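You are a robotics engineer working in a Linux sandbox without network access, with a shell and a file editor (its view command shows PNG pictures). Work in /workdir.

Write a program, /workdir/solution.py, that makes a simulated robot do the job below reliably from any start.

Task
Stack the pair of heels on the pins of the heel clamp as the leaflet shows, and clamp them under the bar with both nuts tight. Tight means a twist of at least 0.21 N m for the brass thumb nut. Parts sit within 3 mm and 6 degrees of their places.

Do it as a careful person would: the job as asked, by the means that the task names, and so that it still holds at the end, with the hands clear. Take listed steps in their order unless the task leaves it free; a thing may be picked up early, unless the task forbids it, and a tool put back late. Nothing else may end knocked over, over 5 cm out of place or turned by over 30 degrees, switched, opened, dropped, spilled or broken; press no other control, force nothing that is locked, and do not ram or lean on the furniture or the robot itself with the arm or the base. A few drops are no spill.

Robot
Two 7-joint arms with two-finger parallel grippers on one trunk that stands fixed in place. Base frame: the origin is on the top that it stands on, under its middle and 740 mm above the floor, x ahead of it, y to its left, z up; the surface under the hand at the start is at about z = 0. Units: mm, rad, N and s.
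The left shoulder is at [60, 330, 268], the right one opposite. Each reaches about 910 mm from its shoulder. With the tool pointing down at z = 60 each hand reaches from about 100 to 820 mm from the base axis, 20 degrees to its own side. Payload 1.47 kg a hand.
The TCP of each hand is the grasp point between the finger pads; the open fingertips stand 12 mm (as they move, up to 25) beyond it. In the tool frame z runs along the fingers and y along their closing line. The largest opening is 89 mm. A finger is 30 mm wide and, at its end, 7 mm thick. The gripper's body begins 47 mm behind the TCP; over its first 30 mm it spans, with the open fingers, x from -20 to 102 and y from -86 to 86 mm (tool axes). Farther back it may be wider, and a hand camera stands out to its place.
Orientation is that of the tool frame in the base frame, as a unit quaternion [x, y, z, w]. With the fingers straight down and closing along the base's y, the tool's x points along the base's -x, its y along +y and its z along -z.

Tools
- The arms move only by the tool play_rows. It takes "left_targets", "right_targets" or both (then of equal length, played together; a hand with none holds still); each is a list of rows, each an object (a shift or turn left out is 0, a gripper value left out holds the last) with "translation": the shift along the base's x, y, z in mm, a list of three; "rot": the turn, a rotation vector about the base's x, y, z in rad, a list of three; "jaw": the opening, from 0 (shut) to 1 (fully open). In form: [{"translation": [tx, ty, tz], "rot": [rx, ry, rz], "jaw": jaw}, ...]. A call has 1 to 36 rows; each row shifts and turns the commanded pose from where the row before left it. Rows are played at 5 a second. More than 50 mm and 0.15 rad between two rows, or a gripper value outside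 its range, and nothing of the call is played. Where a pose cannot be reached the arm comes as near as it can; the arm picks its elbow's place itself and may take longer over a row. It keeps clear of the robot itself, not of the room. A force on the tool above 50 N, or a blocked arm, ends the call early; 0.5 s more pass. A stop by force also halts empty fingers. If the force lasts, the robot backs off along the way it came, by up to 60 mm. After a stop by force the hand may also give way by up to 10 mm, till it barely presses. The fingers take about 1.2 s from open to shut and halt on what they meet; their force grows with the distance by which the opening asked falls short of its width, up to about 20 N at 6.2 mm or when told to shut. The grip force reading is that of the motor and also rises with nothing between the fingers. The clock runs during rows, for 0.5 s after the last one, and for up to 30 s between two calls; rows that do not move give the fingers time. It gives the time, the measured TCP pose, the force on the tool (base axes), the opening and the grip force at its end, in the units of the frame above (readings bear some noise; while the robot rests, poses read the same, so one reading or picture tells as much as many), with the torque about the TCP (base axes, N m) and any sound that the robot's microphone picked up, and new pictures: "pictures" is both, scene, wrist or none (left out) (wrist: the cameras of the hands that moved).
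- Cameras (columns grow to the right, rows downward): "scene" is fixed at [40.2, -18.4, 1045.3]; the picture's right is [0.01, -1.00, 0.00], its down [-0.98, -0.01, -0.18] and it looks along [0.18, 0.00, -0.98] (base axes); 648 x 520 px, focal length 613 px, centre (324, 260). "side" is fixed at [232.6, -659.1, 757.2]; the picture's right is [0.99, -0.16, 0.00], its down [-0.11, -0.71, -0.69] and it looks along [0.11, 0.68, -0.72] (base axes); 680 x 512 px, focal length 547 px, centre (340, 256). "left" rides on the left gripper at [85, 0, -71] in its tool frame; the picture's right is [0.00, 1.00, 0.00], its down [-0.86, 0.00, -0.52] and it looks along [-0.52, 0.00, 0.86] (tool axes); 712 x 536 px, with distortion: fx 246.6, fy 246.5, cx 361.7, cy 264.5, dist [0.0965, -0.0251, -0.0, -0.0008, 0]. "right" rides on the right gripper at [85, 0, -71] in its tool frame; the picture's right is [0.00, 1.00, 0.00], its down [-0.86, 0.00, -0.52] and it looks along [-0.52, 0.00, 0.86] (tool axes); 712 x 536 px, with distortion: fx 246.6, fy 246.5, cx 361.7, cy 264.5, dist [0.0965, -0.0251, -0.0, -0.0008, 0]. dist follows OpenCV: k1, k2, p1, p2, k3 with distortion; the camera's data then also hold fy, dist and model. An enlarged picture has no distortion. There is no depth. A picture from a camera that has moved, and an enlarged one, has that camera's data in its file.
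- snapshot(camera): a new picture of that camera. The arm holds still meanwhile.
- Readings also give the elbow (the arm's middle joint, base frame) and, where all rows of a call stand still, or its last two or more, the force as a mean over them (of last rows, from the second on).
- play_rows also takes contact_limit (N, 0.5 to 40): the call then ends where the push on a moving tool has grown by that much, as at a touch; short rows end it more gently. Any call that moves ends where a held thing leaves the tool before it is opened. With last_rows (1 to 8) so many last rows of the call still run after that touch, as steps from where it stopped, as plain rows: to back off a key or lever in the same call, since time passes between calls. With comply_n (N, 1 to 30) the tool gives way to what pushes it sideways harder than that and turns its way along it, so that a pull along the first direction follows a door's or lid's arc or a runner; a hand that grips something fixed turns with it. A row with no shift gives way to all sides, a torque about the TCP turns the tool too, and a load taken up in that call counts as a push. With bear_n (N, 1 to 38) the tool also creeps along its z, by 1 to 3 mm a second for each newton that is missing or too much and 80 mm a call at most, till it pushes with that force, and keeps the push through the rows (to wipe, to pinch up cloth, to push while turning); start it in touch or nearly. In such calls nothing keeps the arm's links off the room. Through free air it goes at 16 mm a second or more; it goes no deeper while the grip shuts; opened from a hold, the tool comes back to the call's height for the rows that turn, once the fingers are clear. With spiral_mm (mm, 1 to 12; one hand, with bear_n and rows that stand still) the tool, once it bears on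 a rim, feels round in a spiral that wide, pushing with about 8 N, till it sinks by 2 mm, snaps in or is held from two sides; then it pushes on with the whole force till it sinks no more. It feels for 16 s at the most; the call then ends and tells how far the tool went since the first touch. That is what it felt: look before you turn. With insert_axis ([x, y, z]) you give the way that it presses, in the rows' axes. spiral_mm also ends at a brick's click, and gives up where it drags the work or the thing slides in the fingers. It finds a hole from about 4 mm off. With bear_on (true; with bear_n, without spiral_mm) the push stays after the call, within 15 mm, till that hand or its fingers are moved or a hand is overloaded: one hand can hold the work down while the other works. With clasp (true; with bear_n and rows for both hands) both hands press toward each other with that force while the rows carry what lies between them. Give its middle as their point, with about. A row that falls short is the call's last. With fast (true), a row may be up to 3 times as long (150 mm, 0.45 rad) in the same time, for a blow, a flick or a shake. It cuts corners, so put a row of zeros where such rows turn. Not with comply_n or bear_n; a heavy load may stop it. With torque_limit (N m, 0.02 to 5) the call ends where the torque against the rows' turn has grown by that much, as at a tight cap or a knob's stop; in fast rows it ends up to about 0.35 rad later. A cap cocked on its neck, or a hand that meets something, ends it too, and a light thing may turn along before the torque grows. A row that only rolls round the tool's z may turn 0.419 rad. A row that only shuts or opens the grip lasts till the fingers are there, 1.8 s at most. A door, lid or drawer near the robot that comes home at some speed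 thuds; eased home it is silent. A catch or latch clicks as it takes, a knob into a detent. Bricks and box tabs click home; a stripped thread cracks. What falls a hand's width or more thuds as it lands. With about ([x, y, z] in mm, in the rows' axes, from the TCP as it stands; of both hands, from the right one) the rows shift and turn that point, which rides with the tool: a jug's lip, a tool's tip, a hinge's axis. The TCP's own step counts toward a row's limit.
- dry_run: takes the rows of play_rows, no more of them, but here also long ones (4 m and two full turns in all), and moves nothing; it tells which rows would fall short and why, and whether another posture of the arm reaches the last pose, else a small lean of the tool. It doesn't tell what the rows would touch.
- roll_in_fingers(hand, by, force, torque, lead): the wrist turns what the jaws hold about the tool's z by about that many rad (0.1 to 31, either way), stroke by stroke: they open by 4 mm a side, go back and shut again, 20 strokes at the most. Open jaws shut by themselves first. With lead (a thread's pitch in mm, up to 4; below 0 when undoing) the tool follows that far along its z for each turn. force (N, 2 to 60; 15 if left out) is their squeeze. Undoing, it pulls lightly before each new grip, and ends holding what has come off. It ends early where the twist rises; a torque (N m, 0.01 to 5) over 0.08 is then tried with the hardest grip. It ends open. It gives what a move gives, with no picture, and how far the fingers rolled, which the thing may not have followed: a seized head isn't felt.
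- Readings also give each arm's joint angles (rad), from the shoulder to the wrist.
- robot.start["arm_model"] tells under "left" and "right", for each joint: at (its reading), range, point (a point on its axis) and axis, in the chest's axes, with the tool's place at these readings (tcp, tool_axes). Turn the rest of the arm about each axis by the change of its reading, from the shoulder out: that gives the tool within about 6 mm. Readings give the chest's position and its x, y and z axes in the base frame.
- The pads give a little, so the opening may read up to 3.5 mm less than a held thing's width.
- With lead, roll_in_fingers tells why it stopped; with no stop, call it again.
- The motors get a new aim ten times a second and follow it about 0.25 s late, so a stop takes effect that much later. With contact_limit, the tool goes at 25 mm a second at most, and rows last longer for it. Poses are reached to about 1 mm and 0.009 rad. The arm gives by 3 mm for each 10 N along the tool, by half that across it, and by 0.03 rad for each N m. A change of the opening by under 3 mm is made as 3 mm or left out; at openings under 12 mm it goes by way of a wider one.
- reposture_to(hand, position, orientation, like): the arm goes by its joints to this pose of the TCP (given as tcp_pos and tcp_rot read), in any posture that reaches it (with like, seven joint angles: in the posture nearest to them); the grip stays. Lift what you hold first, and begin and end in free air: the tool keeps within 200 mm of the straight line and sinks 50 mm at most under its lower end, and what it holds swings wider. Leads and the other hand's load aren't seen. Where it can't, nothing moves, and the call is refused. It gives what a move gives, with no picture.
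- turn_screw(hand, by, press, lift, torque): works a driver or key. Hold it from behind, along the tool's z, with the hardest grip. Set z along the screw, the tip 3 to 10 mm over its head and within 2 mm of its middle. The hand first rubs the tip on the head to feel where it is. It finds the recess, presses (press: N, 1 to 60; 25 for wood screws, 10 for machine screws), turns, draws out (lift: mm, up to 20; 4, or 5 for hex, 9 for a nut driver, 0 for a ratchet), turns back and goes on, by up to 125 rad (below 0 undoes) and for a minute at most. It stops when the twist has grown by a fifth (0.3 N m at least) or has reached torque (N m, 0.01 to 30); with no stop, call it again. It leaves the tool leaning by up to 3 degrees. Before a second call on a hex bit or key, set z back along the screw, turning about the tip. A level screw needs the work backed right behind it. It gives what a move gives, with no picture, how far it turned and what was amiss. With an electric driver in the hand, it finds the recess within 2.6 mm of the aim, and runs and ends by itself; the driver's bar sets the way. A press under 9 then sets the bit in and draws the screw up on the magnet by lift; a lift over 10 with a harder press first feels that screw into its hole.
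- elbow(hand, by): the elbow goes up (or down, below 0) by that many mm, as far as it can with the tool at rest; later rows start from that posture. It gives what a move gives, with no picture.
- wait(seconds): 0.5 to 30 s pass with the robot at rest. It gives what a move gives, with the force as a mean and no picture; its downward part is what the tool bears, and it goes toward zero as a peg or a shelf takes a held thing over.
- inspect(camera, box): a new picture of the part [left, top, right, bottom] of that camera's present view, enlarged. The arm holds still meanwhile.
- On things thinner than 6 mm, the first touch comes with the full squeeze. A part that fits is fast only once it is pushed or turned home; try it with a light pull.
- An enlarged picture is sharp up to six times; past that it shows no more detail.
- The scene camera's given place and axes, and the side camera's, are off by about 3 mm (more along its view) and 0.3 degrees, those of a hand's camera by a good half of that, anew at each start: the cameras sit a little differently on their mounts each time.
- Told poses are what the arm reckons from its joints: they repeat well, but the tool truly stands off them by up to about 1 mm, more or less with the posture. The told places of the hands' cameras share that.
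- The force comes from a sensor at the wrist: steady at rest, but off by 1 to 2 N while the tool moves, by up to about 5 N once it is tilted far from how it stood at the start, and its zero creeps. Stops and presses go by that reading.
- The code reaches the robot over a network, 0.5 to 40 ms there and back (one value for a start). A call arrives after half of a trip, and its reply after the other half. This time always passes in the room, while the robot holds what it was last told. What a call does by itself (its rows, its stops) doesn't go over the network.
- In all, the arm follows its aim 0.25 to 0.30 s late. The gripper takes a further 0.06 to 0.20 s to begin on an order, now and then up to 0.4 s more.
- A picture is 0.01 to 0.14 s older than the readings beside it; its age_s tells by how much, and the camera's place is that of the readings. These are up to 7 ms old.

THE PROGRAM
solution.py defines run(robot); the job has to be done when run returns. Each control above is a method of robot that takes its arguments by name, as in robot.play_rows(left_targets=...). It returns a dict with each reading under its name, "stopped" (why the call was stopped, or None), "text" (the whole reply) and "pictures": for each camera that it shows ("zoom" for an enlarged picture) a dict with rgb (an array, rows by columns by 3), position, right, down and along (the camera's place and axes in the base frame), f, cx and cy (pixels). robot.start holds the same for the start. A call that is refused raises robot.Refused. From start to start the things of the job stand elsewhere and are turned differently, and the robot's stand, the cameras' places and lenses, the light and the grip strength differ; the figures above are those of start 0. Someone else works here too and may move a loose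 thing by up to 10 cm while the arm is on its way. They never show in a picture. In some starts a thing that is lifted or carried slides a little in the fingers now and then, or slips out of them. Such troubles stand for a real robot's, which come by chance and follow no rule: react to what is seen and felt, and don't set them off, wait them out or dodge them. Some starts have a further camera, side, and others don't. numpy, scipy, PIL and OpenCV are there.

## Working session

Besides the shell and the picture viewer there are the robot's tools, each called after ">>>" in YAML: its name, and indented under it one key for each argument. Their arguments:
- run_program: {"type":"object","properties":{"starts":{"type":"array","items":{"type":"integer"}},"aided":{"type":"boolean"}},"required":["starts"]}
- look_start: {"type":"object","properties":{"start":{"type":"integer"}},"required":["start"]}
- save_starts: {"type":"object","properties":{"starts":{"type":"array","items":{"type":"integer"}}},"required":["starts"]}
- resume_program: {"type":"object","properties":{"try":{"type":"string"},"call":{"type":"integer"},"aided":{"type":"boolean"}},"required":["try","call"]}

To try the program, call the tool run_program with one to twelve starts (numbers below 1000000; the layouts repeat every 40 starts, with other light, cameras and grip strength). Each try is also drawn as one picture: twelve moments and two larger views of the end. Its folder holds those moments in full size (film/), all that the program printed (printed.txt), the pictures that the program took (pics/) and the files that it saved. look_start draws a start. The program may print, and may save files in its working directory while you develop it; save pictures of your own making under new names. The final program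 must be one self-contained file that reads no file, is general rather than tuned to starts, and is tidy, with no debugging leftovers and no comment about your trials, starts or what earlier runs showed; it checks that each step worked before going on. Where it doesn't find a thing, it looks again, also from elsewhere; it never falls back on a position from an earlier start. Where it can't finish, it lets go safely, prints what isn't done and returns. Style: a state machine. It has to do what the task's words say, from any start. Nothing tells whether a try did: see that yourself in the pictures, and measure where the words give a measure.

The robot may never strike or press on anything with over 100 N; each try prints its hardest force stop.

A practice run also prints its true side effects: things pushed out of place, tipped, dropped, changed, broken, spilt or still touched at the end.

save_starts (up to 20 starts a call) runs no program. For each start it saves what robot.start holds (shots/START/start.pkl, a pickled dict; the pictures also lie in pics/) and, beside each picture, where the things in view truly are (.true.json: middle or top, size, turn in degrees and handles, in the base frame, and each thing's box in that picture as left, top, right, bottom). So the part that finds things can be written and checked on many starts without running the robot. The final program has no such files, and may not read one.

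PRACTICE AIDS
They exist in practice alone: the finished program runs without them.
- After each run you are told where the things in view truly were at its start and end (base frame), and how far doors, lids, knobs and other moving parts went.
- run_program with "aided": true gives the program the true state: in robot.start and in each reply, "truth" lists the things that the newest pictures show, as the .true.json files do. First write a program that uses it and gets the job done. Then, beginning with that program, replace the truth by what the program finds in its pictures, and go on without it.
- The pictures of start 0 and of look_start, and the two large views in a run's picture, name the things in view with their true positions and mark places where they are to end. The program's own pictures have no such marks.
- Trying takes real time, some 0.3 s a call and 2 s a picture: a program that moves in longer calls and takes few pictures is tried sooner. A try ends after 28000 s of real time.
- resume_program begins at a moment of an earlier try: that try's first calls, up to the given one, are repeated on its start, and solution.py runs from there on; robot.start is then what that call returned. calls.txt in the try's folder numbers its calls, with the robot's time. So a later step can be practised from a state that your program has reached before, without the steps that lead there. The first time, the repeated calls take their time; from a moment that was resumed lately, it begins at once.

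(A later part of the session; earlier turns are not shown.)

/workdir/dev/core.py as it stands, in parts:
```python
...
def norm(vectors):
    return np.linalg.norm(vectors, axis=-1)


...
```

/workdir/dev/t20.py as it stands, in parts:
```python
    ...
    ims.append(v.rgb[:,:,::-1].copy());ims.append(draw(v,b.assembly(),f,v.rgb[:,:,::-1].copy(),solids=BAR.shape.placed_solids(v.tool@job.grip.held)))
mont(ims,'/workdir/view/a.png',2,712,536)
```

```bash
cd /workdir; ./build.sh; awk 'length>120{print FILENAME": "FNR}' solution.py; python3 -m pyflakes solution.py 2>&1 | head; python3 - <<'EOF'
import ast,re,collections
s=open('solution.py').read();t=ast.parse(s)
names=[n.name for n in ast.walk(t) if isinstance(n,(ast.FunctionDef,ast.ClassDef))]
for n in t.body:
    if isinstance(n,ast.Assign):
        names+=[x.id for tg in n.targets for x in ast.walk(tg) if isinstance(x,ast.Name)]
print('unused:',[n for n in names if len(re.findall(r'\b'+n+r'\b',s))<2])
EOF
grep -n "open(\|pickle\|truth\|start [0-9]\|trial" solution.py; cat src/b_solid.py src/z_run.py; wc -l solution.py; rm -rf /tmp/src_038; cp -r src /tmp/src_038; cp solution.py /tmp/solution_038.py
```

```text
python3.13: No module named pyflakes
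unused: ['__post_init__']


class Solid:
    """A convex prism: an anticlockwise outline between two heights, set in a frame."""

    def __init__(self, outline, bottom, top, frame=np.eye(4)):
        outline = np.asarray(outline, float)
        self.outline, self.bottom, self.top, self.frame = outline, bottom, top, frame
        along = unit(np.roll(outline, -1, 0) - outline)
        sides = np.column_stack([along[:, 1], -along[:, 0], np.zeros(len(outline))])
        offsets = np.r_[(sides[:, :2] * outline).sum(1), top, -bottom]
        self.normals = np.vstack([sides, UP, -UP]) @ frame[:3, :3].T
        self.offsets = offsets + self.normals @ frame[:3, 3]
        self.corners = apply(frame, [(x, y, z) for z in (bottom, top) for x, y in outline])

    def placed(self, frame):
        return Solid(self.outline, self.bottom, self.top, frame @ self.frame)

    def gap(self, points, widening=0.0):
        """How far points lie outside (a lower bound; below 0 inside), with the outline widened."""
        heights = points @ self.normals.T - self.offsets
        return np.maximum(heights[..., :-2].max(-1) - widening, heights[..., -2:].max(-1))

    def crossed(self, starts, ends, margin=0.0):
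        """Which of the segments pass through the solid, grown by a margin."""
        room = self.offsets + margin - starts @ self.normals.T
        rate = (ends - starts) @ self.normals.T
        where = room / np.where(np.abs(rate) < 1e-9, 1e-9, rate)
        enter = np.where(rate <= -1e-9, where, 0.0).max(-1)
        leave = np.where(rate > -1e-9, where, 1.0).min(-1)
        return enter < leave


def circle(radius, centre=(0, 0), count=24):
    angles = np.arange(count) * 2 * np.pi / count
    return np.column_stack([np.cos(angles), np.sin(angles)]) * radius + centre


def rectangle(x_low, x_high, y_low, y_high):
    return np.array([(x_low, y_low), (x_high, y_low), (x_high, y_high), (x_low, y_high)], float)


def segment_distance(a, b, c, d):
    """Distance between the segments a-b and c-d."""
    u, v, w = b - a, d - c, a - c
    uu, vv, uv, uw, vw = (np.einsum("...k,...k", x, y)
                          for x, y in ((u, u), (v, v), (u, v), (u, w), (v, w)))
    s = np.clip((uv * vw - vv * uw) / (uu * vv - uv * uv + 1e-6), 0, 1)
    t = np.clip((uv * s + vw) / (vv + 1e-6), 0, 1)
    s = np.clip((uv * t - uw) / (uu + 1e-6), 0, 1)
    return norm(w + s[..., None] * u - t[..., None] * v)


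# --------------------------------------------------------------------------- the gripper

FULL_OPENING = 89.0


def tip_depth(opening):
    """How far the fingertips stand beyond the TCP; the fingers swing on 55 mm links."""
    return np.sqrt(55.0 ** 2 - (opening / 2 - 9.0) ** 2) - 30.0


def finger_solids(opening):
    """Both fingers with their links and the gripper's body, in the tool frame."""
    half, tip = opening / 2, tip_depth(opening)
    solids = [Solid(rectangle(-28, 28, -55, 55), -120, -46)]
    for side in (1, -1):
        for half_x, inner, outer, bottom, top in ((15, 0, 7, tip - 42, tip), (10, 0, 15, tip - 50, tip - 10),
                                                  (14, 2, 24, -50, tip - 34), (10, 14, 46, -60, tip - 46)):
            low, high = sorted((side * (half + inner), side * (half + outer)))
            solids.append(Solid(rectangle(-half_x, half_x, low, high), bottom, top))
    return solids


def finger_points(opening):
    """Points on the skin of the fingers, in the tool frame."""
    half, tip = opening / 2, tip_depth(opening)
    rings = ((13, 0, 0), (13, 7, 0), (15, 0, 2), (15, 7, 2), (15, 7, 8), (15, 0, 10), (10, 15, 10), (15, 7, 22),
             (10, 15, 24), (13, 24, 36), (10, 44, 62))
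    return np.array([(x, side * (half + out), tip - up) for side in (1, -1) for half_x, out, up in rings
                     for x in np.linspace(-half_x, half_x, 5)])


def run(robot):
    Job(robot).run()
2310 solution.py
```

>>> run_program:
  starts: [400,401,402,404,406,408,413,416,422,425,431,436]

```text
start 400: the program ran to its end; ended at 805 s after 508 calls; force stops 0; side effects: none; picture: runs/038_start400/film.png
truly, at the start (base frame, mm): heel clamp middle [199.0, 7.0, 32.0], turned 76.0 degrees; wide heel lift middle [196.0, 196.0, 12.0], turned -83.0 degrees; wide heel lift middle [409.0, 297.0, 12.0], turned 88.0 degrees; medium heel lift middle [374.0, 204.0, 12.0], turned -19.0 degrees; medium heel lift middle [284.0, 342.0, 12.0], turned -93.0 degrees; narrow heel lift middle [292.0, 214.0, 12.0], turned -87.0 degrees; narrow heel lift middle [204.0, 306.0, 12.0], turned -83.0 degrees; rubber heel tip middle [127.0, -218.0, 4.0], turned 34.0 degrees; rubber heel tip middle [281.0, -229.0, 12.0], turned 156.0 degrees; clamp bar middle [391.0, -309.0, 13.0], turned 11.0 degrees; brass thumb nut middle [355.0, -230.0, 17.0], turned -6.0 degrees; brass thumb nut middle [198.0, -284.0, 17.0], turned 56.0 degrees; lift board middle [293.0, 260.0, 4.0], turned -90.0 degrees; heel leaflet middle [546.0, 9.0, 133.0], turned -90.0 degrees; clamp parts board middle [295.0, -243.0, 4.0], turned -92.0 degrees
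truly, at the end (base frame, mm): heel clamp middle [200.0, 7.0, 32.0], turned 77.0 degrees; wide heel lift middle [186.0, -34.0, 18.0], turned 76.0 degrees; wide heel lift middle [207.0, 50.0, 18.0], turned 77.0 degrees; medium heel lift middle [187.0, -35.0, 26.0], turned 76.0 degrees; medium heel lift middle [208.0, 50.0, 26.0], turned 77.0 degrees; narrow heel lift middle [189.0, -36.0, 34.0], turned 77.0 degrees; narrow heel lift middle [209.0, 50.0, 34.0], turned 77.0 degrees; rubber heel tip middle [190.0, -36.0, 42.0], turned 77.0 degrees; rubber heel tip middle [210.0, 50.0, 42.0], turned 76.0 degrees; clamp bar middle [200.0, 8.0, 51.0], turned 77.0 degrees; brass thumb nut middle [175.0, -95.0, 65.0], turned 22.0 degrees; brass thumb nut middle [224.0, 109.0, 65.0], turned 112.0 degrees
Setback: the wide lift cannot be put on as it is held.
Setback: there is no clear way for the left arm.
A nut is tight, with a twist of 0.39 N m.
Setback: the thumb nut does not lie as it seemed to.
A nut is tight, with a twist of 0.33 N m.
The heels are stacked and clamped.

start 401: the program ran to its end; ended at 812 s after 488 calls; force stops 0; side effects: none; picture: runs/038_start401/film.png
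truly, at the start (base frame, mm): heel clamp middle [197.0, -153.0, 32.0], turned 162.0 degrees; wide heel lift middle [173.0, 6.0, 12.0], turned -93.0 degrees; wide heel lift middle [376.0, 135.0, 12.0], turned 152.0 degrees; medium heel lift middle [389.0, 22.0, 12.0], turned 96.0 degrees; medium heel lift middle [266.0, 92.0, 12.0], turned -6.0 degrees; narrow heel lift middle [282.0, 17.0, 12.0], turned -87.0 degrees; narrow heel lift middle [194.0, 110.0, 12.0], turned -83.0 degrees; rubber heel tip middle [195.0, -363.0, 12.0], turned 138.0 degrees; rubber heel tip middle [342.0, -487.0, 12.0], turned 127.0 degrees; clamp bar middle [168.0, -497.0, 13.0], turned -8.0 degrees; brass thumb nut middle [412.0, -489.0, 17.0], turned -77.0 degrees; brass thumb nut middle [406.0, -404.0, 17.0], turned -135.0 degrees; clamp parts board middle [293.0, -430.0, 4.0], turned -90.0 degrees; yellow cloth middle [356.0, -679.0, 16.0], its own corners [[312.0, -683.0, 19.0], [338.0, -794.0, 1.0], [311.0, -631.0, 11.0], [391.0, -608.0, 5.0]], 23% lying open; heel leaflet middle [544.0, -197.0, 133.0], turned -91.0 degrees; lift board middle [283.0, 63.0, 4.0], turned -90.0 degrees
truly, at the end (base frame, mm): heel clamp middle [196.0, -153.0, 32.0], turned 162.0 degrees; wide heel lift middle [153.0, -144.0, 18.0], turned 162.0 degrees; wide heel lift middle [237.0, -170.0, 18.0], turned 162.0 degrees; medium heel lift middle [238.0, -169.0, 26.0], turned 163.0 degrees; medium heel lift middle [154.0, -142.0, 26.0], turned 162.0 degrees; narrow heel lift middle [155.0, -141.0, 34.0], turned 162.0 degrees; narrow heel lift middle [238.0, -168.0, 34.0], turned 162.0 degrees; rubber heel tip middle [239.0, -167.0, 42.0], turned 163.0 degrees; rubber heel tip middle [155.0,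 -140.0, 42.0], turned 163.0 degrees; clamp bar middle [197.0, -153.0, 51.0], turned 162.0 degrees; brass thumb nut middle [96.0, -121.0, 65.0], turned -5.0 degrees; brass thumb nut middle [296.0, -185.0, 65.0], turned -15.0 degrees
A nut is tight, with a twist of 0.33 N m.
A nut is tight, with a twist of 0.39 N m.
The heels are stacked and clamped.

start 402: the program ran to its end; ended at 1025 s after 721 calls; force stops 0; side effects: none; picture: runs/038_start402/film.png
truly, at the start (base frame, mm): heel clamp middle [286.0, -352.0, 32.0], turned -11.0 degrees; wide heel lift middle [164.0, -227.0, 4.0], turned -23.0 degrees; wide heel lift middle [388.0, -60.0, 12.0], turned -88.0 degrees; medium heel lift middle [386.0, -152.0, 12.0], turned -96.0 degrees; medium heel lift middle [299.0, -59.0, 12.0], turned -99.0 degrees; narrow heel lift middle [296.0, -151.0, 12.0], turned -88.0 degrees; narrow heel lift middle [209.0, -57.0, 12.0], turned -84.0 degrees; rubber heel tip middle [68.0, -576.0, 4.0], turned 176.0 degrees; rubber heel tip middle [274.0, -562.0, 12.0], turned -95.0 degrees; clamp bar middle [296.0, -644.0, 13.0], turned 0.0 degrees; brass thumb nut middle [348.0, -515.0, 9.0], turned 21.0 degrees; brass thumb nut middle [421.0, -601.0, 17.0], turned -173.0 degrees; lift board middle [298.0, -105.0, 4.0], turned -91.0 degrees; heel leaflet middle [548.0, -292.0, 133.0], turned -89.0 degrees; clamp parts board middle [296.0, -599.0, 4.0], turned -90.0 degrees; yellow cloth middle [356.0, -829.0, 16.0], its own corners [[312.0, -833.0, 19.0], [338.0, -944.0, 1.0], [311.0, -781.0, 11.0], [391.0, -758.0, 5.0]], 23% lying open
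truly, at the end (base frame, mm): heel clamp middle [286.0, -350.0, 32.0], turned -12.0 degrees; wide heel lift middle [244.0, -338.0, 18.0], turned -12.0 degrees; wide heel lift middle [330.0, -356.0, 18.0], turned -12.0 degrees; medium heel lift middle [330.0, -357.0, 26.0], turned -12.0 degrees; medium heel lift middle [244.0, -339.0, 26.0], turned -12.0 degrees; narrow heel lift middle [329.0, -358.0, 34.0], turned -12.0 degrees; narrow heel lift middle [243.0, -340.0, 34.0], turned -12.0 degrees; rubber heel tip middle [243.0, -341.0, 42.0], turned -13.0 degrees; rubber heel tip middle [329.0, -359.0, 42.0], turned -13.0 degrees; clamp bar middle [287.0, -350.0, 51.0], turned -12.0 degrees; brass thumb nut middle [388.0, -372.0, 65.0], turned -36.0 degrees; brass thumb nut middle [183.0, -328.0, 65.0], turned -128.0 degrees; heel leaflet middle [548.0, -292.0, 133.0], turned -89.0 degrees
Setback: the bar does not lie as it seemed to.
A nut is tight, with a twist of 0.37 N m.
A nut is tight, with a twist of 0.38 N m.
The heels are stacked and clamped.

start 404: the program ran to its end; ended at 992 s after 588 calls; force stops 0; side effects: none; picture: runs/038_start404/film.png
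truly, at the start (base frame, mm): heel clamp middle [197.0, -286.0, 32.0], turned 100.0 degrees; wide heel lift middle [206.0, -86.0, 12.0], turned -83.0 degrees; wide heel lift middle [377.0, 36.0, 12.0], turned 153.0 degrees; medium heel lift middle [405.0, -63.0, 12.0], turned -3.0 degrees; medium heel lift middle [293.0, 6.0, 12.0], turned -98.0 degrees; narrow heel lift middle [308.0, -89.0, 12.0], turned -16.0 degrees; narrow heel lift middle [172.0, 11.0, 12.0], turned 89.0 degrees; rubber heel tip middle [106.0, -495.0, 4.0], turned 127.0 degrees; rubber heel tip middle [284.0, -479.0, 12.0], turned -160.0 degrees; clamp bar middle [321.0, -587.0, 13.0], turned -177.0 degrees; brass thumb nut middle [347.0, -515.0, 17.0], turned -94.0 degrees; brass thumb nut middle [401.0, -493.0, 17.0], turned -90.0 degrees; heel leaflet middle [543.0, -290.0, 133.0], turned -90.0 degrees; lift board middle [293.0, -40.0, 4.0], turned -90.0 degrees; clamp parts board middle [293.0, -530.0, 4.0], turned -90.0 degrees; yellow cloth middle [356.0, -779.0, 16.0], its own corners [[312.0, -783.0, 19.0], [338.0, -894.0, 1.0], [311.0, -731.0, 11.0], [391.0, -708.0, 5.0]], 23% lying open
truly, at the end (base frame, mm): heel clamp middle [196.0, -286.0, 32.0], turned 100.0 degrees; wide heel lift middle [200.0, -331.0, 18.0], turned 100.0 degrees; wide heel lift middle [185.0, -244.0, 18.0], turned 99.0 degrees; medium heel lift middle [201.0, -330.0, 26.0], turned 100.0 degrees; medium heel lift middle [187.0, -244.0, 26.0], turned 99.0 degrees; narrow heel lift middle [203.0, -331.0, 34.0], turned 100.0 degrees; narrow heel lift middle [188.0, -244.0, 34.0], turned 100.0 degrees; rubber heel tip middle [204.0, -330.0, 42.0], turned 100.0 degrees; rubber heel tip middle [189.0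, -243.0, 42.0], turned 99.0 degrees; clamp bar middle [196.0, -286.0, 51.0], turned -81.0 degrees; brass thumb nut middle [179.0, -183.0, 65.0], turned -15.0 degrees; brass thumb nut middle [214.0, -390.0, 65.0], turned -16.0 degrees; heel leaflet middle [543.0, -290.0, 133.0], turned -90.0 degrees
Setback: the thumb nut does not lie as it seemed to.
Setback: the thumb nut is not where it was.
A nut is tight, with a twist of 0.34 N m.
A nut is tight, with a twist of 0.37 N m.
The heels are stacked and clamped.

start 406: the program ran to its end; ended at 819 s after 493 calls; force stops 0; side effects: none; picture: runs/038_start406/film.png
truly, at the start (base frame, mm): heel clamp middle [210.0, 107.0, 32.0], turned 6.0 degrees; wide heel lift middle [190.0, 280.0, 12.0], turned -169.0 degrees; wide heel lift middle [391.0, 399.0, 12.0], turned -87.0 degrees; medium heel lift middle [389.0, 307.0, 12.0], turned -95.0 degrees; medium heel lift middle [268.0, 383.0, 12.0], turned -5.0 degrees; narrow heel lift middle [300.0, 308.0, 12.0], turned -87.0 degrees; narrow heel lift middle [174.0, 419.0, 11.0], turned -77.0 degrees; rubber heel tip middle [84.0, -84.0, 4.0], turned 38.0 degrees; rubber heel tip middle [288.0, -89.0, 12.0], turned -48.0 degrees; clamp bar middle [212.0, -184.0, 13.0], turned -179.0 degrees; brass thumb nut middle [420.0, -215.0, 9.0], turned 23.0 degrees; brass thumb nut middle [403.0, -159.0, 17.0], turned -100.0 degrees; heel leaflet middle [542.0, 104.0, 133.0], turned -89.0 degrees; lift board middle [301.0, 353.0, 4.0], turned -90.0 degrees; clamp parts board middle [293.0, -130.0, 4.0], turned -90.0 degrees
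truly, at the end (base frame, mm): heel clamp middle [210.0, 106.0, 32.0], turned 6.0 degrees; wide heel lift middle [166.0, 105.0, 18.0], turned 7.0 degrees; wide heel lift middle [254.0, 114.0, 18.0], turned 6.0 degrees; medium heel lift middle [166.0, 104.0, 26.0], turned 7.0 degrees; medium heel lift middle [253.0, 113.0, 26.0], turned 6.0 degrees; narrow heel lift middle [253.0, 112.0, 34.0], turned 6.0 degrees; narrow heel lift middle [166.0, 102.0, 34.0], turned 7.0 degrees; rubber heel tip middle [166.0, 101.0, 42.0], turned 6.0 degrees; rubber heel tip middle [254.0, 111.0, 42.0], turned 6.0 degrees; clamp bar middle [211.0, 106.0, 51.0], turned -174.0 degrees; brass thumb nut middle [314.0, 118.0, 65.0], turned -18.0 degrees; brass thumb nut middle [106.0, 95.0, 65.0], turned -136.0 degrees
Setback: the thumb nut does not lie as it seemed to.
A nut is tight, with a twist of 0.33 N m.
Setback: the thumb nut has shifted in the fingers.
A nut is tight, with a twist of 0.37 N m.
The heels are stacked and clamped.

start 408: the program ran to its end; ended at 968 s after 616 calls; force stops 0; side effects: none; picture: runs/038_start408/film.png
truly, at the start (base frame, mm): heel clamp middle [200.0, -179.0, 32.0], turned -171.0 degrees; wide heel lift middle [166.0, -32.0, 12.0], turned -69.0 degrees; wide heel lift middle [382.0, 56.0, 12.0], turned -87.0 degrees; medium heel lift middle [381.0, -36.0, 12.0], turned -95.0 degrees; medium heel lift middle [293.0, 56.0, 12.0], turned -98.0 degrees; narrow heel lift middle [292.0, -36.0, 12.0], turned -87.0 degrees; narrow heel lift middle [200.0, 74.0, 12.0], turned 142.0 degrees; rubber heel tip middle [149.0, -415.0, 9.0], turned 160.0 degrees; rubber heel tip middle [274.0, -416.0, 12.0], turned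 -89.0 degrees; clamp bar middle [196.0, -526.0, 13.0], turned -3.0 degrees; brass thumb nut middle [343.0, -397.0, 12.0], turned -122.0 degrees; brass thumb nut middle [269.0, -472.0, 17.0], turned -81.0 degrees; lift board middle [293.0, 10.0, 4.0], turned -90.0 degrees; heel leaflet middle [550.0, -255.0, 133.0], turned -90.0 degrees; yellow cloth middle [357.0, -729.0, 16.0], its own corners [[312.0, -733.0, 19.0], [338.0, -844.0, 1.0], [311.0, -681.0, 11.0], [391.0, -658.0, 5.0]], 23% lying open
truly, at the end (base frame, mm): heel clamp middle [200.0, -179.0, 32.0], turned -171.0 degrees; wide heel lift middle [244.0, -175.0, 18.0], turned -171.0 degrees; wide heel lift middle [157.0, -190.0, 18.0], turned -171.0 degrees; medium heel lift middle [244.0, -175.0, 26.0], turned -170.0 degrees; medium heel lift middle [157.0, -189.0, 26.0], turned -171.0 degrees; narrow heel lift middle [157.0, -187.0, 34.0], turned -171.0 degrees; narrow heel lift middle [244.0, -173.0, 34.0], turned -170.0 degrees; rubber heel tip middle [157.0, -186.0, 42.0], turned -171.0 degrees; rubber heel tip middle [244.0, -172.0, 42.0], turned -171.0 degrees; clamp bar middle [199.0, -180.0, 51.0], turned 9.0 degrees; brass thumb nut middle [96.0, -196.0, 65.0], turned 74.0 degrees; brass thumb nut middle [304.0, -163.0, 65.0], turned -136.0 degrees; heel leaflet middle [550.0, -255.0, 133.0], turned -90.0 degrees
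Setback: the medium lift is not where it was.
Setback: the left hand did not get where it should (stopped in row 7 (left hand): the held thing left the tool; the commanded pose is now the measured one).
A nut is tight, with a twist of 0.34 N m.
Setback: the right hand did not get where it should (stopped in row 8 (right hand): the held thing left the tool; the commanded pose is now the measured one).
A nut is tight, with a twist of 0.36 N m.
The heels are stacked and clamped.

start 413: the program ran to its end; ended at 1020 s after 634 calls; force stops 0; side effects: none; picture: runs/038_start413/film.png
truly, at the start (base frame, mm): heel clamp middle [222.0, -299.0, 32.0], turned 68.0 degrees; wide heel lift middle [184.0, -111.0, 12.0], turned -63.0 degrees; wide heel lift middle [379.0, 38.0, 12.0], turned 113.0 degrees; medium heel lift middle [403.0, -99.0, 12.0], turned -167.0 degrees; medium heel lift middle [293.0, 6.0, 12.0], turned -98.0 degrees; narrow heel lift middle [292.0, -86.0, 12.0], turned -87.0 degrees; narrow heel lift middle [198.0, 24.0, 12.0], turned -8.0 degrees; rubber heel tip middle [102.0, -480.0, 4.0], turned 116.0 degrees; rubber heel tip middle [271.0, -493.0, 12.0], turned -95.0 degrees; clamp bar middle [242.0, -603.0, 13.0], turned 8.0 degrees; brass thumb nut middle [341.0, -493.0, 17.0], turned -90.0 degrees; brass thumb nut middle [445.0, -600.0, 14.0], turned -88.0 degrees; lift board middle [293.0, -40.0, 4.0], turned -90.0 degrees; heel leaflet middle [543.0, -290.0, 133.0], turned -90.0 degrees; yellow cloth middle [357.0, -779.0, 16.0], its own corners [[312.0, -783.0, 19.0], [338.0, -894.0, 1.0], [311.0, -731.0, 11.0], [391.0, -708.0, 5.0]], 23% lying open; clamp parts board middle [293.0, -530.0, 4.0], turned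 -90.0 degrees
truly, at the end (base frame, mm): heel clamp middle [222.0, -299.0, 32.0], turned 68.0 degrees; wide heel lift middle [202.0, -338.0, 18.0], turned 68.0 degrees; wide heel lift middle [235.0, -257.0, 18.0], turned 68.0 degrees; medium heel lift middle [203.0, -339.0, 26.0], turned 68.0 degrees; medium heel lift middle [237.0, -258.0, 26.0], turned 68.0 degrees; narrow heel lift middle [204.0, -339.0, 34.0], turned 68.0 degrees; narrow heel lift middle [238.0, -258.0, 34.0], turned 68.0 degrees; rubber heel tip middle [206.0, -339.0, 42.0], turned 67.0 degrees; rubber heel tip middle [239.0, -258.0, 42.0], turned 68.0 degrees; clamp bar middle [223.0, -298.0, 51.0], turned 68.0 degrees; brass thumb nut middle [262.0, -201.0, 65.0], turned -52.0 degrees; brass thumb nut middle [182.0, -396.0, 65.0], turned 10.0 degrees; heel leaflet middle [543.0, -290.0, 133.0], turned -90.0 degrees
Setback: the fingers did not get hold of the medium lift.
Setback: the medium lift is not where it was.
A nut is tight, with a twist of 0.34 N m.
A nut is tight, with a twist of 0.40 N m.
The heels are stacked and clamped.

start 416: the program ran to its end; ended at 1085 s after 708 calls; force stops 0; side effects: none; picture: runs/038_start416/film.png
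truly, at the start (base frame, mm): heel clamp middle [221.0, -215.0, 32.0], turned 178.0 degrees; wide heel lift middle [108.0, -23.0, 10.0], turned -97.0 degrees; wide heel lift middle [343.0, 63.0, 12.0], turned -158.0 degrees; medium heel lift middle [323.0, -22.0, 12.0], turned 22.0 degrees; medium heel lift middle [232.0, 69.0, 12.0], turned -91.0 degrees; narrow heel lift middle [242.0, -22.0, 12.0], turned -80.0 degrees; narrow heel lift middle [120.0, 74.0, 12.0], turned 145.0 degrees; rubber heel tip middle [48.0, -447.0, 4.0], turned 41.0 degrees; rubber heel tip middle [186.0, -414.0, 12.0], turned 12.0 degrees; clamp bar middle [307.0, -537.0, 13.0], turned -168.0 degrees; brass thumb nut middle [277.0, -438.0, 17.0], turned 133.0 degrees; brass thumb nut middle [347.0, -433.0, 17.0], turned -95.0 degrees; heel leaflet middle [494.0, -248.0, 133.0], turned -91.0 degrees; lift board middle [238.0, 24.0, 4.0], turned -83.0 degrees; yellow cloth middle [306.0, -729.0, 16.0], its own corners [[262.0, -733.0, 19.0], [288.0, -844.0, 1.0], [261.0, -681.0, 11.0], [341.0, -658.0, 5.0]], 23% lying open; clamp parts board middle [236.0, -461.0, 4.0], turned -95.0 degrees
truly, at the end (base frame, mm): heel clamp middle [220.0, -215.0, 32.0], turned 178.0 degrees; wide heel lift middle [265.0, -221.0, 18.0], turned 179.0 degrees; wide heel lift middle [177.0, -218.0, 18.0], turned 178.0 degrees; medium heel lift middle [264.0, -219.0, 26.0], turned 178.0 degrees; medium heel lift middle [176.0, -217.0, 26.0], turned 178.0 degrees; narrow heel lift middle [177.0, -215.0, 34.0], turned 178.0 degrees; narrow heel lift middle [265.0, -218.0, 34.0], turned 178.0 degrees; rubber heel tip middle [177.0, -214.0, 42.0], turned 178.0 degrees; rubber heel tip middle [265.0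, -216.0, 42.0], turned 178.0 degrees; clamp bar middle [221.0, -215.0, 51.0], turned 178.0 degrees; brass thumb nut middle [116.0, -212.0, 65.0], turned 92.0 degrees; brass thumb nut middle [325.0, -219.0, 65.0], turned 24.0 degrees; heel leaflet middle [494.0, -248.0, 133.0], turned -91.0 degrees
Setback: the wide lift does not line up.
Setback: the wide lift cannot be put on as it is held.
Setback: the left arm was stopped on its way (stopped (left hand): the held thing left the tool; the commanded pose is now the measured one).
Setback: the rubber tip does not lie as it seemed to.
Setback: the rubber tip is not where it was.
Setback: reposture_to was refused: it found no way there; nothing moved.
Setback: the bar has shifted in the fingers.
A nut is tight, with a twist of 0.34 N m.
A nut is tight, with a twist of 0.37 N m.
The heels are stacked and clamped.

start 422: the program ran to its end; ended at 801 s after 491 calls; force stops 0; side effects: none; picture: runs/038_start422/film.png
truly, at the start (base frame, mm): heel clamp middle [201.0, 3.0, 32.0], turned 55.0 degrees; wide heel lift middle [193.0, 192.0, 12.0], turned -6.0 degrees; wide heel lift middle [377.0, 314.0, 12.0], turned -85.0 degrees; medium heel lift middle [374.0, 211.0, 12.0], turned 124.0 degrees; medium heel lift middle [288.0, 311.0, 12.0], turned -96.0 degrees; narrow heel lift middle [289.0, 220.0, 12.0], turned -85.0 degrees; narrow heel lift middle [198.0, 310.0, 12.0], turned -81.0 degrees; rubber heel tip middle [185.0, -217.0, 12.0], turned 151.0 degrees; rubber heel tip middle [271.0, -193.0, 12.0], turned -95.0 degrees; clamp bar middle [293.0, -275.0, 13.0], turned 0.0 degrees; brass thumb nut middle [390.0, -161.0, 17.0], turned 117.0 degrees; brass thumb nut middle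 [432.0, -229.0, 12.0], turned 155.0 degrees; heel leaflet middle [545.0, 24.0, 133.0], turned -90.0 degrees; lift board middle [289.0, 266.0, 4.0], turned -88.0 degrees; clamp parts board middle [293.0, -230.0, 4.0], turned -90.0 degrees
truly, at the end (base frame, mm): heel clamp middle [202.0, 3.0, 32.0], turned 55.0 degrees; wide heel lift middle [174.0, -31.0, 18.0], turned 55.0 degrees; wide heel lift middle [225.0, 41.0, 18.0], turned 55.0 degrees; medium heel lift middle [175.0, -32.0, 26.0], turned 55.0 degrees; medium heel lift middle [225.0, 40.0, 26.0], turned 55.0 degrees; narrow heel lift middle [176.0, -33.0, 34.0], turned 55.0 degrees; narrow heel lift middle [227.0, 39.0, 34.0], turned 55.0 degrees; rubber heel tip middle [177.0, -34.0, 42.0], turned 55.0 degrees; rubber heel tip middle [227.0, 38.0, 42.0], turned 55.0 degrees; clamp bar middle [203.0, 3.0, 51.0], turned 55.0 degrees; brass thumb nut middle [262.0, 89.0, 65.0], turned 142.0 degrees; brass thumb nut middle [142.0, -83.0, 65.0], turned -148.0 degrees
A nut is tight, with a twist of 0.35 N m.
A nut is tight, with a twist of 0.42 N m.
The heels are stacked and clamped.

start 425: the program ran to its end; ended at 849 s after 497 calls; force stops 0; side effects: none; picture: runs/038_start425/film.png
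truly, at the start (base frame, mm): heel clamp middle [252.0, -205.0, 32.0], turned -41.0 degrees; wide heel lift middle [154.0, 43.0, 9.0], turned 37.0 degrees; wide heel lift middle [383.0, 106.0, 12.0], turned -87.0 degrees; medium heel lift middle [381.0, 14.0, 12.0], turned -95.0 degrees; medium heel lift middle [293.0, 106.0, 12.0], turned -98.0 degrees; narrow heel lift middle [305.0, -5.0, 12.0], turned 133.0 degrees; narrow heel lift middle [193.0, 142.0, 12.0], turned -91.0 degrees; rubber heel tip middle [154.0, -409.0, 10.0], turned 3.0 degrees; rubber heel tip middle [271.0, -393.0, 12.0], turned -95.0 degrees; clamp bar middle [412.0, -491.0, 13.0], turned 17.0 degrees; brass thumb nut middle [414.0, -356.0, 17.0], turned 3.0 degrees; brass thumb nut middle [196.0, -489.0, 17.0], turned 36.0 degrees; clamp parts board middle [293.0, -430.0, 4.0], turned -90.0 degrees; heel leaflet middle [543.0, -190.0, 133.0], turned -90.0 degrees; yellow cloth middle [356.0, -679.0, 16.0], its own corners [[312.0, -683.0, 19.0], [338.0, -794.0, 1.0], [311.0, -631.0, 11.0], [391.0, -608.0, 5.0]], 23% lying open; lift board middle [293.0, 60.0, 4.0], turned -90.0 degrees
truly, at the end (base frame, mm): heel clamp middle [251.0, -206.0, 32.0], turned -41.0 degrees; wide heel lift middle [287.0, -232.0, 18.0], turned -41.0 degrees; wide heel lift middle [220.0, -174.0, 18.0], turned -41.0 degrees; medium heel lift middle [220.0, -175.0, 26.0], turned -41.0 degrees; medium heel lift middle [286.0, -233.0, 26.0], turned -41.0 degrees; narrow heel lift middle [219.0, -176.0, 34.0], turned -41.0 degrees; narrow heel lift middle [285.0, -234.0, 34.0], turned -41.0 degrees; rubber heel tip middle [218.0, -177.0, 42.0], turned -41.0 degrees; rubber heel tip middle [285.0, -235.0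, 42.0], turned -41.0 degrees; clamp bar middle [252.0, -205.0, 51.0], turned 139.0 degrees; brass thumb nut middle [330.0, -274.0, 65.0], turned -14.0 degrees; brass thumb nut middle [172.0, -137.0, 65.0], turned 114.0 degrees
Setback: the wide lift is not where it was.
Setback: the fingers did not get hold of the rubber tip.
A nut is tight, with a twist of 0.40 N m.
A nut is tight, with a twist of 0.35 N m.
The heels are stacked and clamped.

start 431: the program ran to its end; ended at 875 s after 513 calls; force stops 0; side effects: none; picture: runs/038_start431/film.png
truly, at the start (base frame, mm): heel clamp middle [274.0, -80.0, 32.0], turned 9.0 degrees; wide heel lift middle [200.0, 133.0, 12.0], turned -82.0 degrees; wide heel lift middle [418.0, 226.0, 10.0], turned -149.0 degrees; medium heel lift middle [375.0, 135.0, 12.0], turned -94.0 degrees; medium heel lift middle [285.0, 226.0, 12.0], turned -97.0 degrees; narrow heel lift middle [285.0, 134.0, 12.0], turned -86.0 degrees; narrow heel lift middle [179.0, 214.0, 12.0], turned -173.0 degrees; rubber heel tip middle [150.0, -231.0, 4.0], turned 95.0 degrees; rubber heel tip middle [248.0, -266.0, 12.0], turned 130.0 degrees; clamp bar middle [250.0, -400.0, 13.0], turned -177.0 degrees; brass thumb nut middle [347.0, -321.0, 17.0], turned 99.0 degrees; brass thumb nut middle [324.0, -240.0, 14.0], turned -3.0 degrees; lift board middle [286.0, 180.0, 4.0], turned -89.0 degrees; heel leaflet middle [543.0, -90.0, 133.0], turned -90.0 degrees; clamp parts board middle [293.0, -330.0, 4.0], turned -90.0 degrees
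truly, at the end (base frame, mm): heel clamp middle [274.0, -80.0, 32.0], turned 9.0 degrees; wide heel lift middle [230.0, -84.0, 18.0], turned 9.0 degrees; wide heel lift middle [316.0, -70.0, 18.0], turned 9.0 degrees; medium heel lift middle [230.0, -85.0, 26.0], turned 9.0 degrees; medium heel lift middle [317.0, -71.0, 26.0], turned 9.0 degrees; narrow heel lift middle [230.0, -86.0, 34.0], turned 9.0 degrees; narrow heel lift middle [317.0, -72.0, 34.0], turned 9.0 degrees; rubber heel tip middle [317.0, -73.0, 42.0], turned 9.0 degrees; rubber heel tip middle [230.0, -87.0, 42.0], turned 9.0 degrees; clamp bar middle [274.0, -80.0, 51.0], turned -171.0 degrees; brass thumb nut middle [377.0, -64.0, 65.0], turned 72.0 degrees; brass thumb nut middle [170.0, -97.0, 65.0], turned 22.0 degrees
A nut is tight, with a twist of 0.34 N m.
A nut is tight, with a twist of 0.35 N m.
The heels are stacked and clamped.

start 436: the program ran to its end; ended at 808 s after 470 calls; force stops 0; side effects: none; picture: runs/038_start436/film.png
truly, at the start (base frame, mm): heel clamp middle [222.0, -183.0, 32.0], turned 158.0 degrees; wide heel lift middle [156.0, -36.0, 12.0], turned -83.0 degrees; wide heel lift middle [358.0, 74.0, 12.0], turned -51.0 degrees; medium heel lift middle [331.0, -36.0, 12.0], turned -95.0 degrees; medium heel lift middle [255.0, 47.0, 12.0], turned 99.0 degrees; narrow heel lift middle [242.0, -36.0, 12.0], turned -87.0 degrees; narrow heel lift middle [145.0, 39.0, 12.0], turned 16.0 degrees; rubber heel tip middle [103.0, -462.0, 10.0], turned 153.0 degrees; rubber heel tip middle [220.0, -457.0, 12.0], turned -101.0 degrees; clamp bar middle [296.0, -555.0, 13.0], turned -12.0 degrees; brass thumb nut middle [305.0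, -398.0, 9.0], turned 147.0 degrees; brass thumb nut middle [360.0, -452.0, 17.0], turned -6.0 degrees; heel leaflet middle [499.0, -245.0, 133.0], turned -90.0 degrees; lift board middle [243.0, 10.0, 4.0], turned -90.0 degrees; yellow cloth middle [307.0, -729.0, 16.0], its own corners [[262.0, -733.0, 19.0], [288.0, -844.0, 1.0], [261.0, -681.0, 11.0], [341.0, -658.0, 5.0]], 23% lying open; clamp parts board middle [238.0, -496.0, 4.0], turned -96.0 degrees
truly, at the end (base frame, mm): heel clamp middle [222.0, -183.0, 32.0], turned 157.0 degrees; wide heel lift middle [261.0, -203.0, 18.0], turned 157.0 degrees; wide heel lift middle [180.0, -170.0, 18.0], turned 157.0 degrees; medium heel lift middle [262.0, -202.0, 26.0], turned 157.0 degrees; medium heel lift middle [181.0, -169.0, 26.0], turned 158.0 degrees; narrow heel lift middle [263.0, -201.0, 34.0], turned 157.0 degrees; narrow heel lift middle [182.0, -167.0, 34.0], turned 157.0 degrees; rubber heel tip middle [263.0, -200.0, 42.0], turned 158.0 degrees; rubber heel tip middle [182.0, -166.0, 42.0], turned 157.0 degrees; clamp bar middle [222.0, -184.0, 51.0], turned 157.0 degrees; brass thumb nut middle [319.0, -224.0, 65.0], turned 56.0 degrees; brass thumb nut middle [125.0, -143.0, 65.0], turned -138.0 degrees; heel leaflet middle [499.0, -245.0, 133.0], turned -90.0 degrees
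A nut is tight, with a twist of 0.42 N m.
A nut is tight, with a twist of 0.40 N m.
The heels are stacked and clamped.
```

```bash
cd /workdir; cmp solution.py /tmp/solution_038.py && echo "solution.py is the version that ran"; ls runs/038_start416 runs/038_start416/film; cat runs/038_start416/printed.txt; grep -c "" runs/038_start416/calls.txt; grep -l "truly" -r runs/038_start416 2>/dev/null | head
```

```text
solution.py is the version that ran
runs/038_start416:
calls.txt
film
film.png
pics
printed.txt
solution.py

runs/038_start416/film:
00_0s.png
01_41s.png
02_78s.png
03_123s.png
04_178s.png
05_254s.png
06_351s.png
07_493s.png
08_687s.png
09_816s.png
10_955s.png
11_1085s.png
Setback: the wide lift does not line up.
Setback: the wide lift cannot be put on as it is held.
Setback: the left arm was stopped on its way (stopped (left hand): the held thing left the tool; the commanded pose is now the measured one).
Setback: the rubber tip does not lie as it seemed to.
Setback: the rubber tip is not where it was.
Setback: reposture_to was refused: it found no way there; nothing moved.
Setback: the bar has shifted in the fingers.
A nut is tight, with a twist of 0.34 N m.
A nut is tight, with a twist of 0.37 N m.
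The heels are stacked and clamped.
698
```

View /workdir/runs/038_start416/film.png

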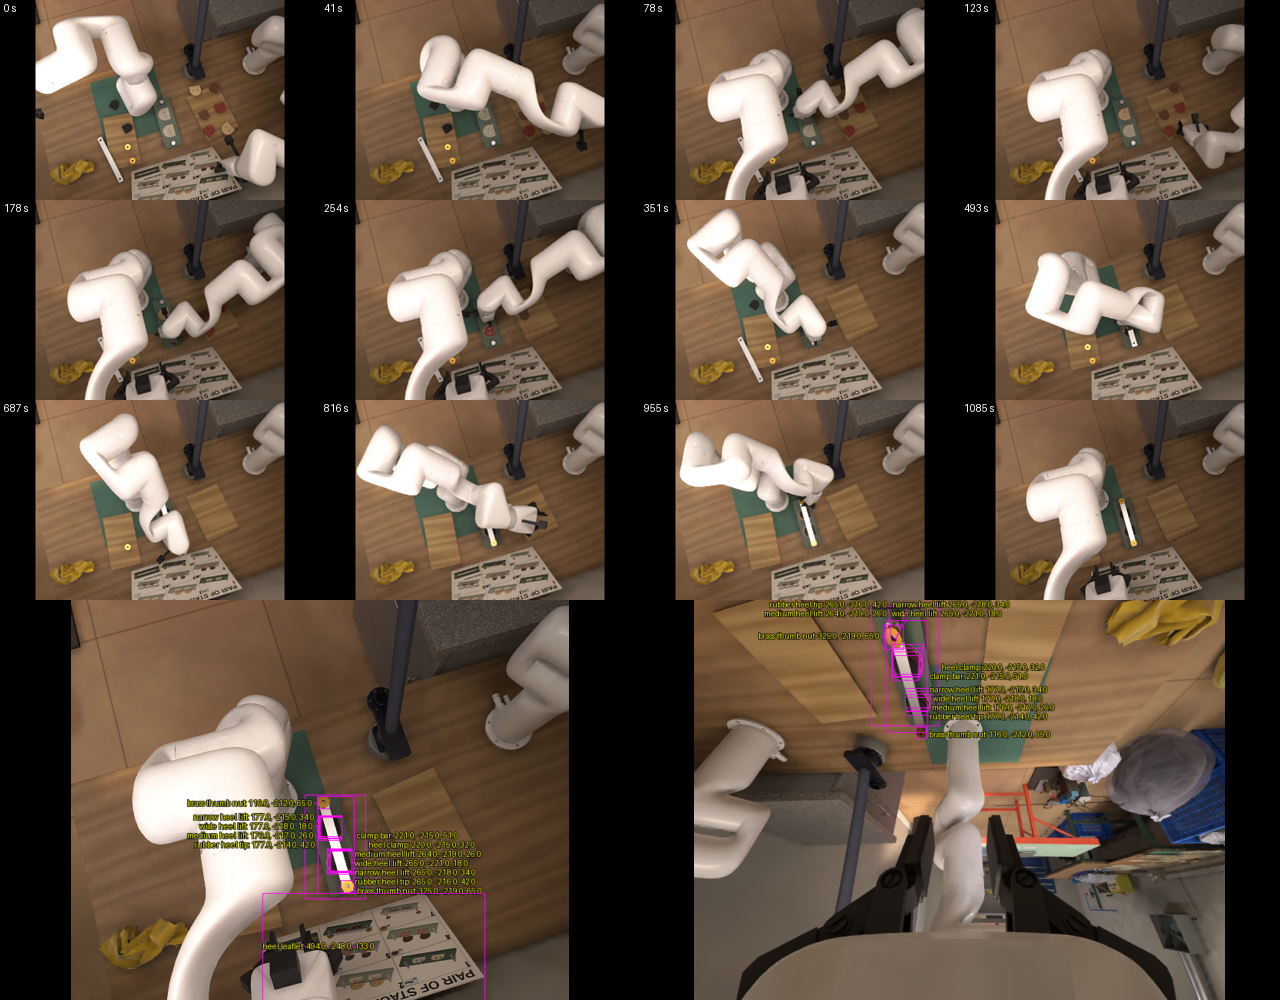

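```bash
cd /workdir; cat > dev/chk038.py <<'EOF'
import numpy as np
# true end poses as told by the run: clamp; 2 wide; 2 medium; 2 narrow; 2 tips; bar; 2 nuts  (x y z yaw)
D={
400:"200 7 32 77;186 -34 18 76;207 50 18 77;187 -35 26 76;208 50 26 77;189 -36 34 77;209 50 34 77;190 -36 42 77;210 50 42 76;200 8 51 77;175 -95 65 22;224 109 65 112",
401:"196 -153 32 162;153 -144 18 162;237 -170 18 162;238 -169 26 163;154 -142 26 162;155 -141 34 162;238 -168 34 162;239 -167 42 163;155 -140 42 163;197 -153 51 162;96 -121 65 -5;296 -185 65 -15",
402:"286 -350 32 -12;244 -338 18 -12;330 -356 18 -12;330 -357 26 -12;244 -339 26 -12;329 -358 34 -12;243 -340 34 -12;243 -341 42 -13;329 -359 42 -13;287 -350 51 -12;388 -372 65 -36;183 -328 65 -128",
404:"196 -286 32 100;200 -331 18 100;185 -244 18 99;201 -330 26 100;187 -244 26 99;203 -331 34 100;188 -244 34 100;204 -330 42 100;189 -243 42 99;196 -286 51 -81;179 -183 65 -15;214 -390 65 -16",
406:"210 106 32 6;166 105 18 7;254 114 18 6;166 104 26 7;253 113 26 6;253 112 34 6;166 102 34 7;166 101 42 6;254 111 42 6;211 106 51 -174;314 118 65 -18;106 95 65 -136",
408:"200 -179 32 -171;244 -175 18 -171;157 -190 18 -171;244 -175 26 -170;157 -189 26 -171;157 -187 34 -171;244 -173 34 -170;157 -186 42 -171;244 -172 42 -171;199 -180 51 9;96 -196 65 74;304 -163 65 -136",
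413:"222 -299 32 68;202 -338 18 68;235 -257 18 68;203 -339 26 68;237 -258 26 68;204 -339 34 68;238 -258 34 68;206 -339 42 67;239 -258 42 68;223 -298 51 68;262 -201 65 -52;182 -396 65 10",
416:"220 -215 32 178;265 -221 18 179;177 -218 18 178;264 -219 26 178;176 -217 26 178;177 -215 34 178;265 -218 34 178;177 -214 42 178;265 -216 42 178;221 -215 51 178;116 -212 65 92;325 -219 65 24",
422:"202 3 32 55;174 -31 18 55;225 41 18 55;175 -32 26 55;225 40 26 55;176 -33 34 55;227 39 34 55;177 -34 42 55;227 38 42 55;203 3 51 55;262 89 65 142;142 -83 65 -148",
425:"251 -206 32 -41;287 -232 18 -41;220 -174 18 -41;220 -175 26 -41;286 -233 26 -41;219 -176 34 -41;285 -234 34 -41;218 -177 42 -41;285 -235 42 -41;252 -205 51 139;330 -274 65 -14;172 -137 65 114",
431:"274 -80 32 9;230 -84 18 9;316 -70 18 9;230 -85 26 9;317 -71 26 9;230 -86 34 9;317 -72 34 9;317 -73 42 9;230 -87 42 9;274 -80 51 -171;377 -64 65 72;170 -97 65 22",
436:"222 -183 32 157;261 -203 18 157;180 -170 18 157;262 -202 26 157;181 -169 26 158;263 -201 34 157;182 -167 34 157;263 -200 42 158;182 -166 42 157;222 -184 51 157;319 -224 65 56;125 -143 65 -138"}
want=[(44,y,z) for y,z in((3.5,18),(2.25,26),(1,34),(0,42)) for _ in(0,1)]+[(0,0,51),(105,0,65),(105,0,65)]
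for s,t in D.items():
    P=np.array([r.split() for r in t.split(';')],float);c=P[0];a=np.radians(c[3]);R=np.array([[np.cos(a),np.sin(a)],[-np.sin(a),np.cos(a)]])
    L=np.c_[(P[1:,:2]-c[:2])@R.T,P[1:,2]];sides=all(L[i,0]*L[i+1,0]<0 for i in(0,2,4,6,9));L[:,0]=abs(L[:,0])
    turn=np.r_[(P[1:9,3]-c[3]+180)%360-180,(P[9,3]-c[3]+90)%180-90]
    tw=[float(l.split()[-3]) for l in open(f'runs/038_start{s}/printed.txt') if 'tight' in l]
    print(s,f'worst offset {np.linalg.norm(L-want,axis=1).max():.1f} mm, worst turn {abs(turn).max():.0f} deg, one a side {sides}, twists {tw}')
EOF
python3 dev/chk038.py; grep -c "held thing left" runs/038_start*/printed.txt; python3 - <<'EOF'
import glob,cv2,numpy as np
ims=[]
for d in sorted(glob.glob('/workdir/runs/038_start*')):
    im=cv2.imread(d+'/film.png');h,w=im.shape[:2];c=im[600:,70:570].copy();cv2.putText(c,d[-3:],(5,28),0,1,(255,255,0),2);ims.append(cv2.resize(c,(450,360)))
cv2.imwrite('/workdir/view/a.png',np.vstack([np.hstack(ims[i:i+4]) for i in(0,4,8)]))
EOF
```

```text
400 worst offset 1.4 mm, worst turn 1 deg, one a side True, twists [0.39, 0.33]
401 worst offset 1.3 mm, worst turn 1 deg, one a side True, twists [0.33, 0.39]
402 worst offset 1.0 mm, worst turn 1 deg, one a side True, twists [0.37, 0.38]
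404 worst offset 1.5 mm, worst turn 1 deg, one a side True, twists [0.34, 0.37]
406 worst offset 1.1 mm, worst turn 1 deg, one a side True, twists [0.33, 0.37]
408 worst offset 1.4 mm, worst turn 1 deg, one a side True, twists [0.34, 0.36]
413 worst offset 1.4 mm, worst turn 1 deg, one a side True, twists [0.34, 0.4]
416 worst offset 1.5 mm, worst turn 1 deg, one a side True, twists [0.34, 0.37]
422 worst offset 1.1 mm, worst turn 0 deg, one a side True, twists [0.35, 0.42]
425 worst offset 1.4 mm, worst turn 0 deg, one a side True, twists [0.4, 0.35]
431 worst offset 1.0 mm, worst turn 0 deg, one a side True, twists [0.34, 0.35]
436 worst offset 1.2 mm, worst turn 1 deg, one a side True, twists [0.42, 0.4]
runs/038_start400/printed.txt:0
runs/038_start401/printed.txt:0
runs/038_start402/printed.txt:0
runs/038_start404/printed.txt:0
runs/038_start406/printed.txt:0
runs/038_start408/printed.txt:2
runs/038_start413/printed.txt:0
runs/038_start416/printed.txt:1
runs/038_start422/printed.txt:0
runs/038_start425/printed.txt:0
runs/038_start431/printed.txt:0
runs/038_start436/printed.txt:0
```

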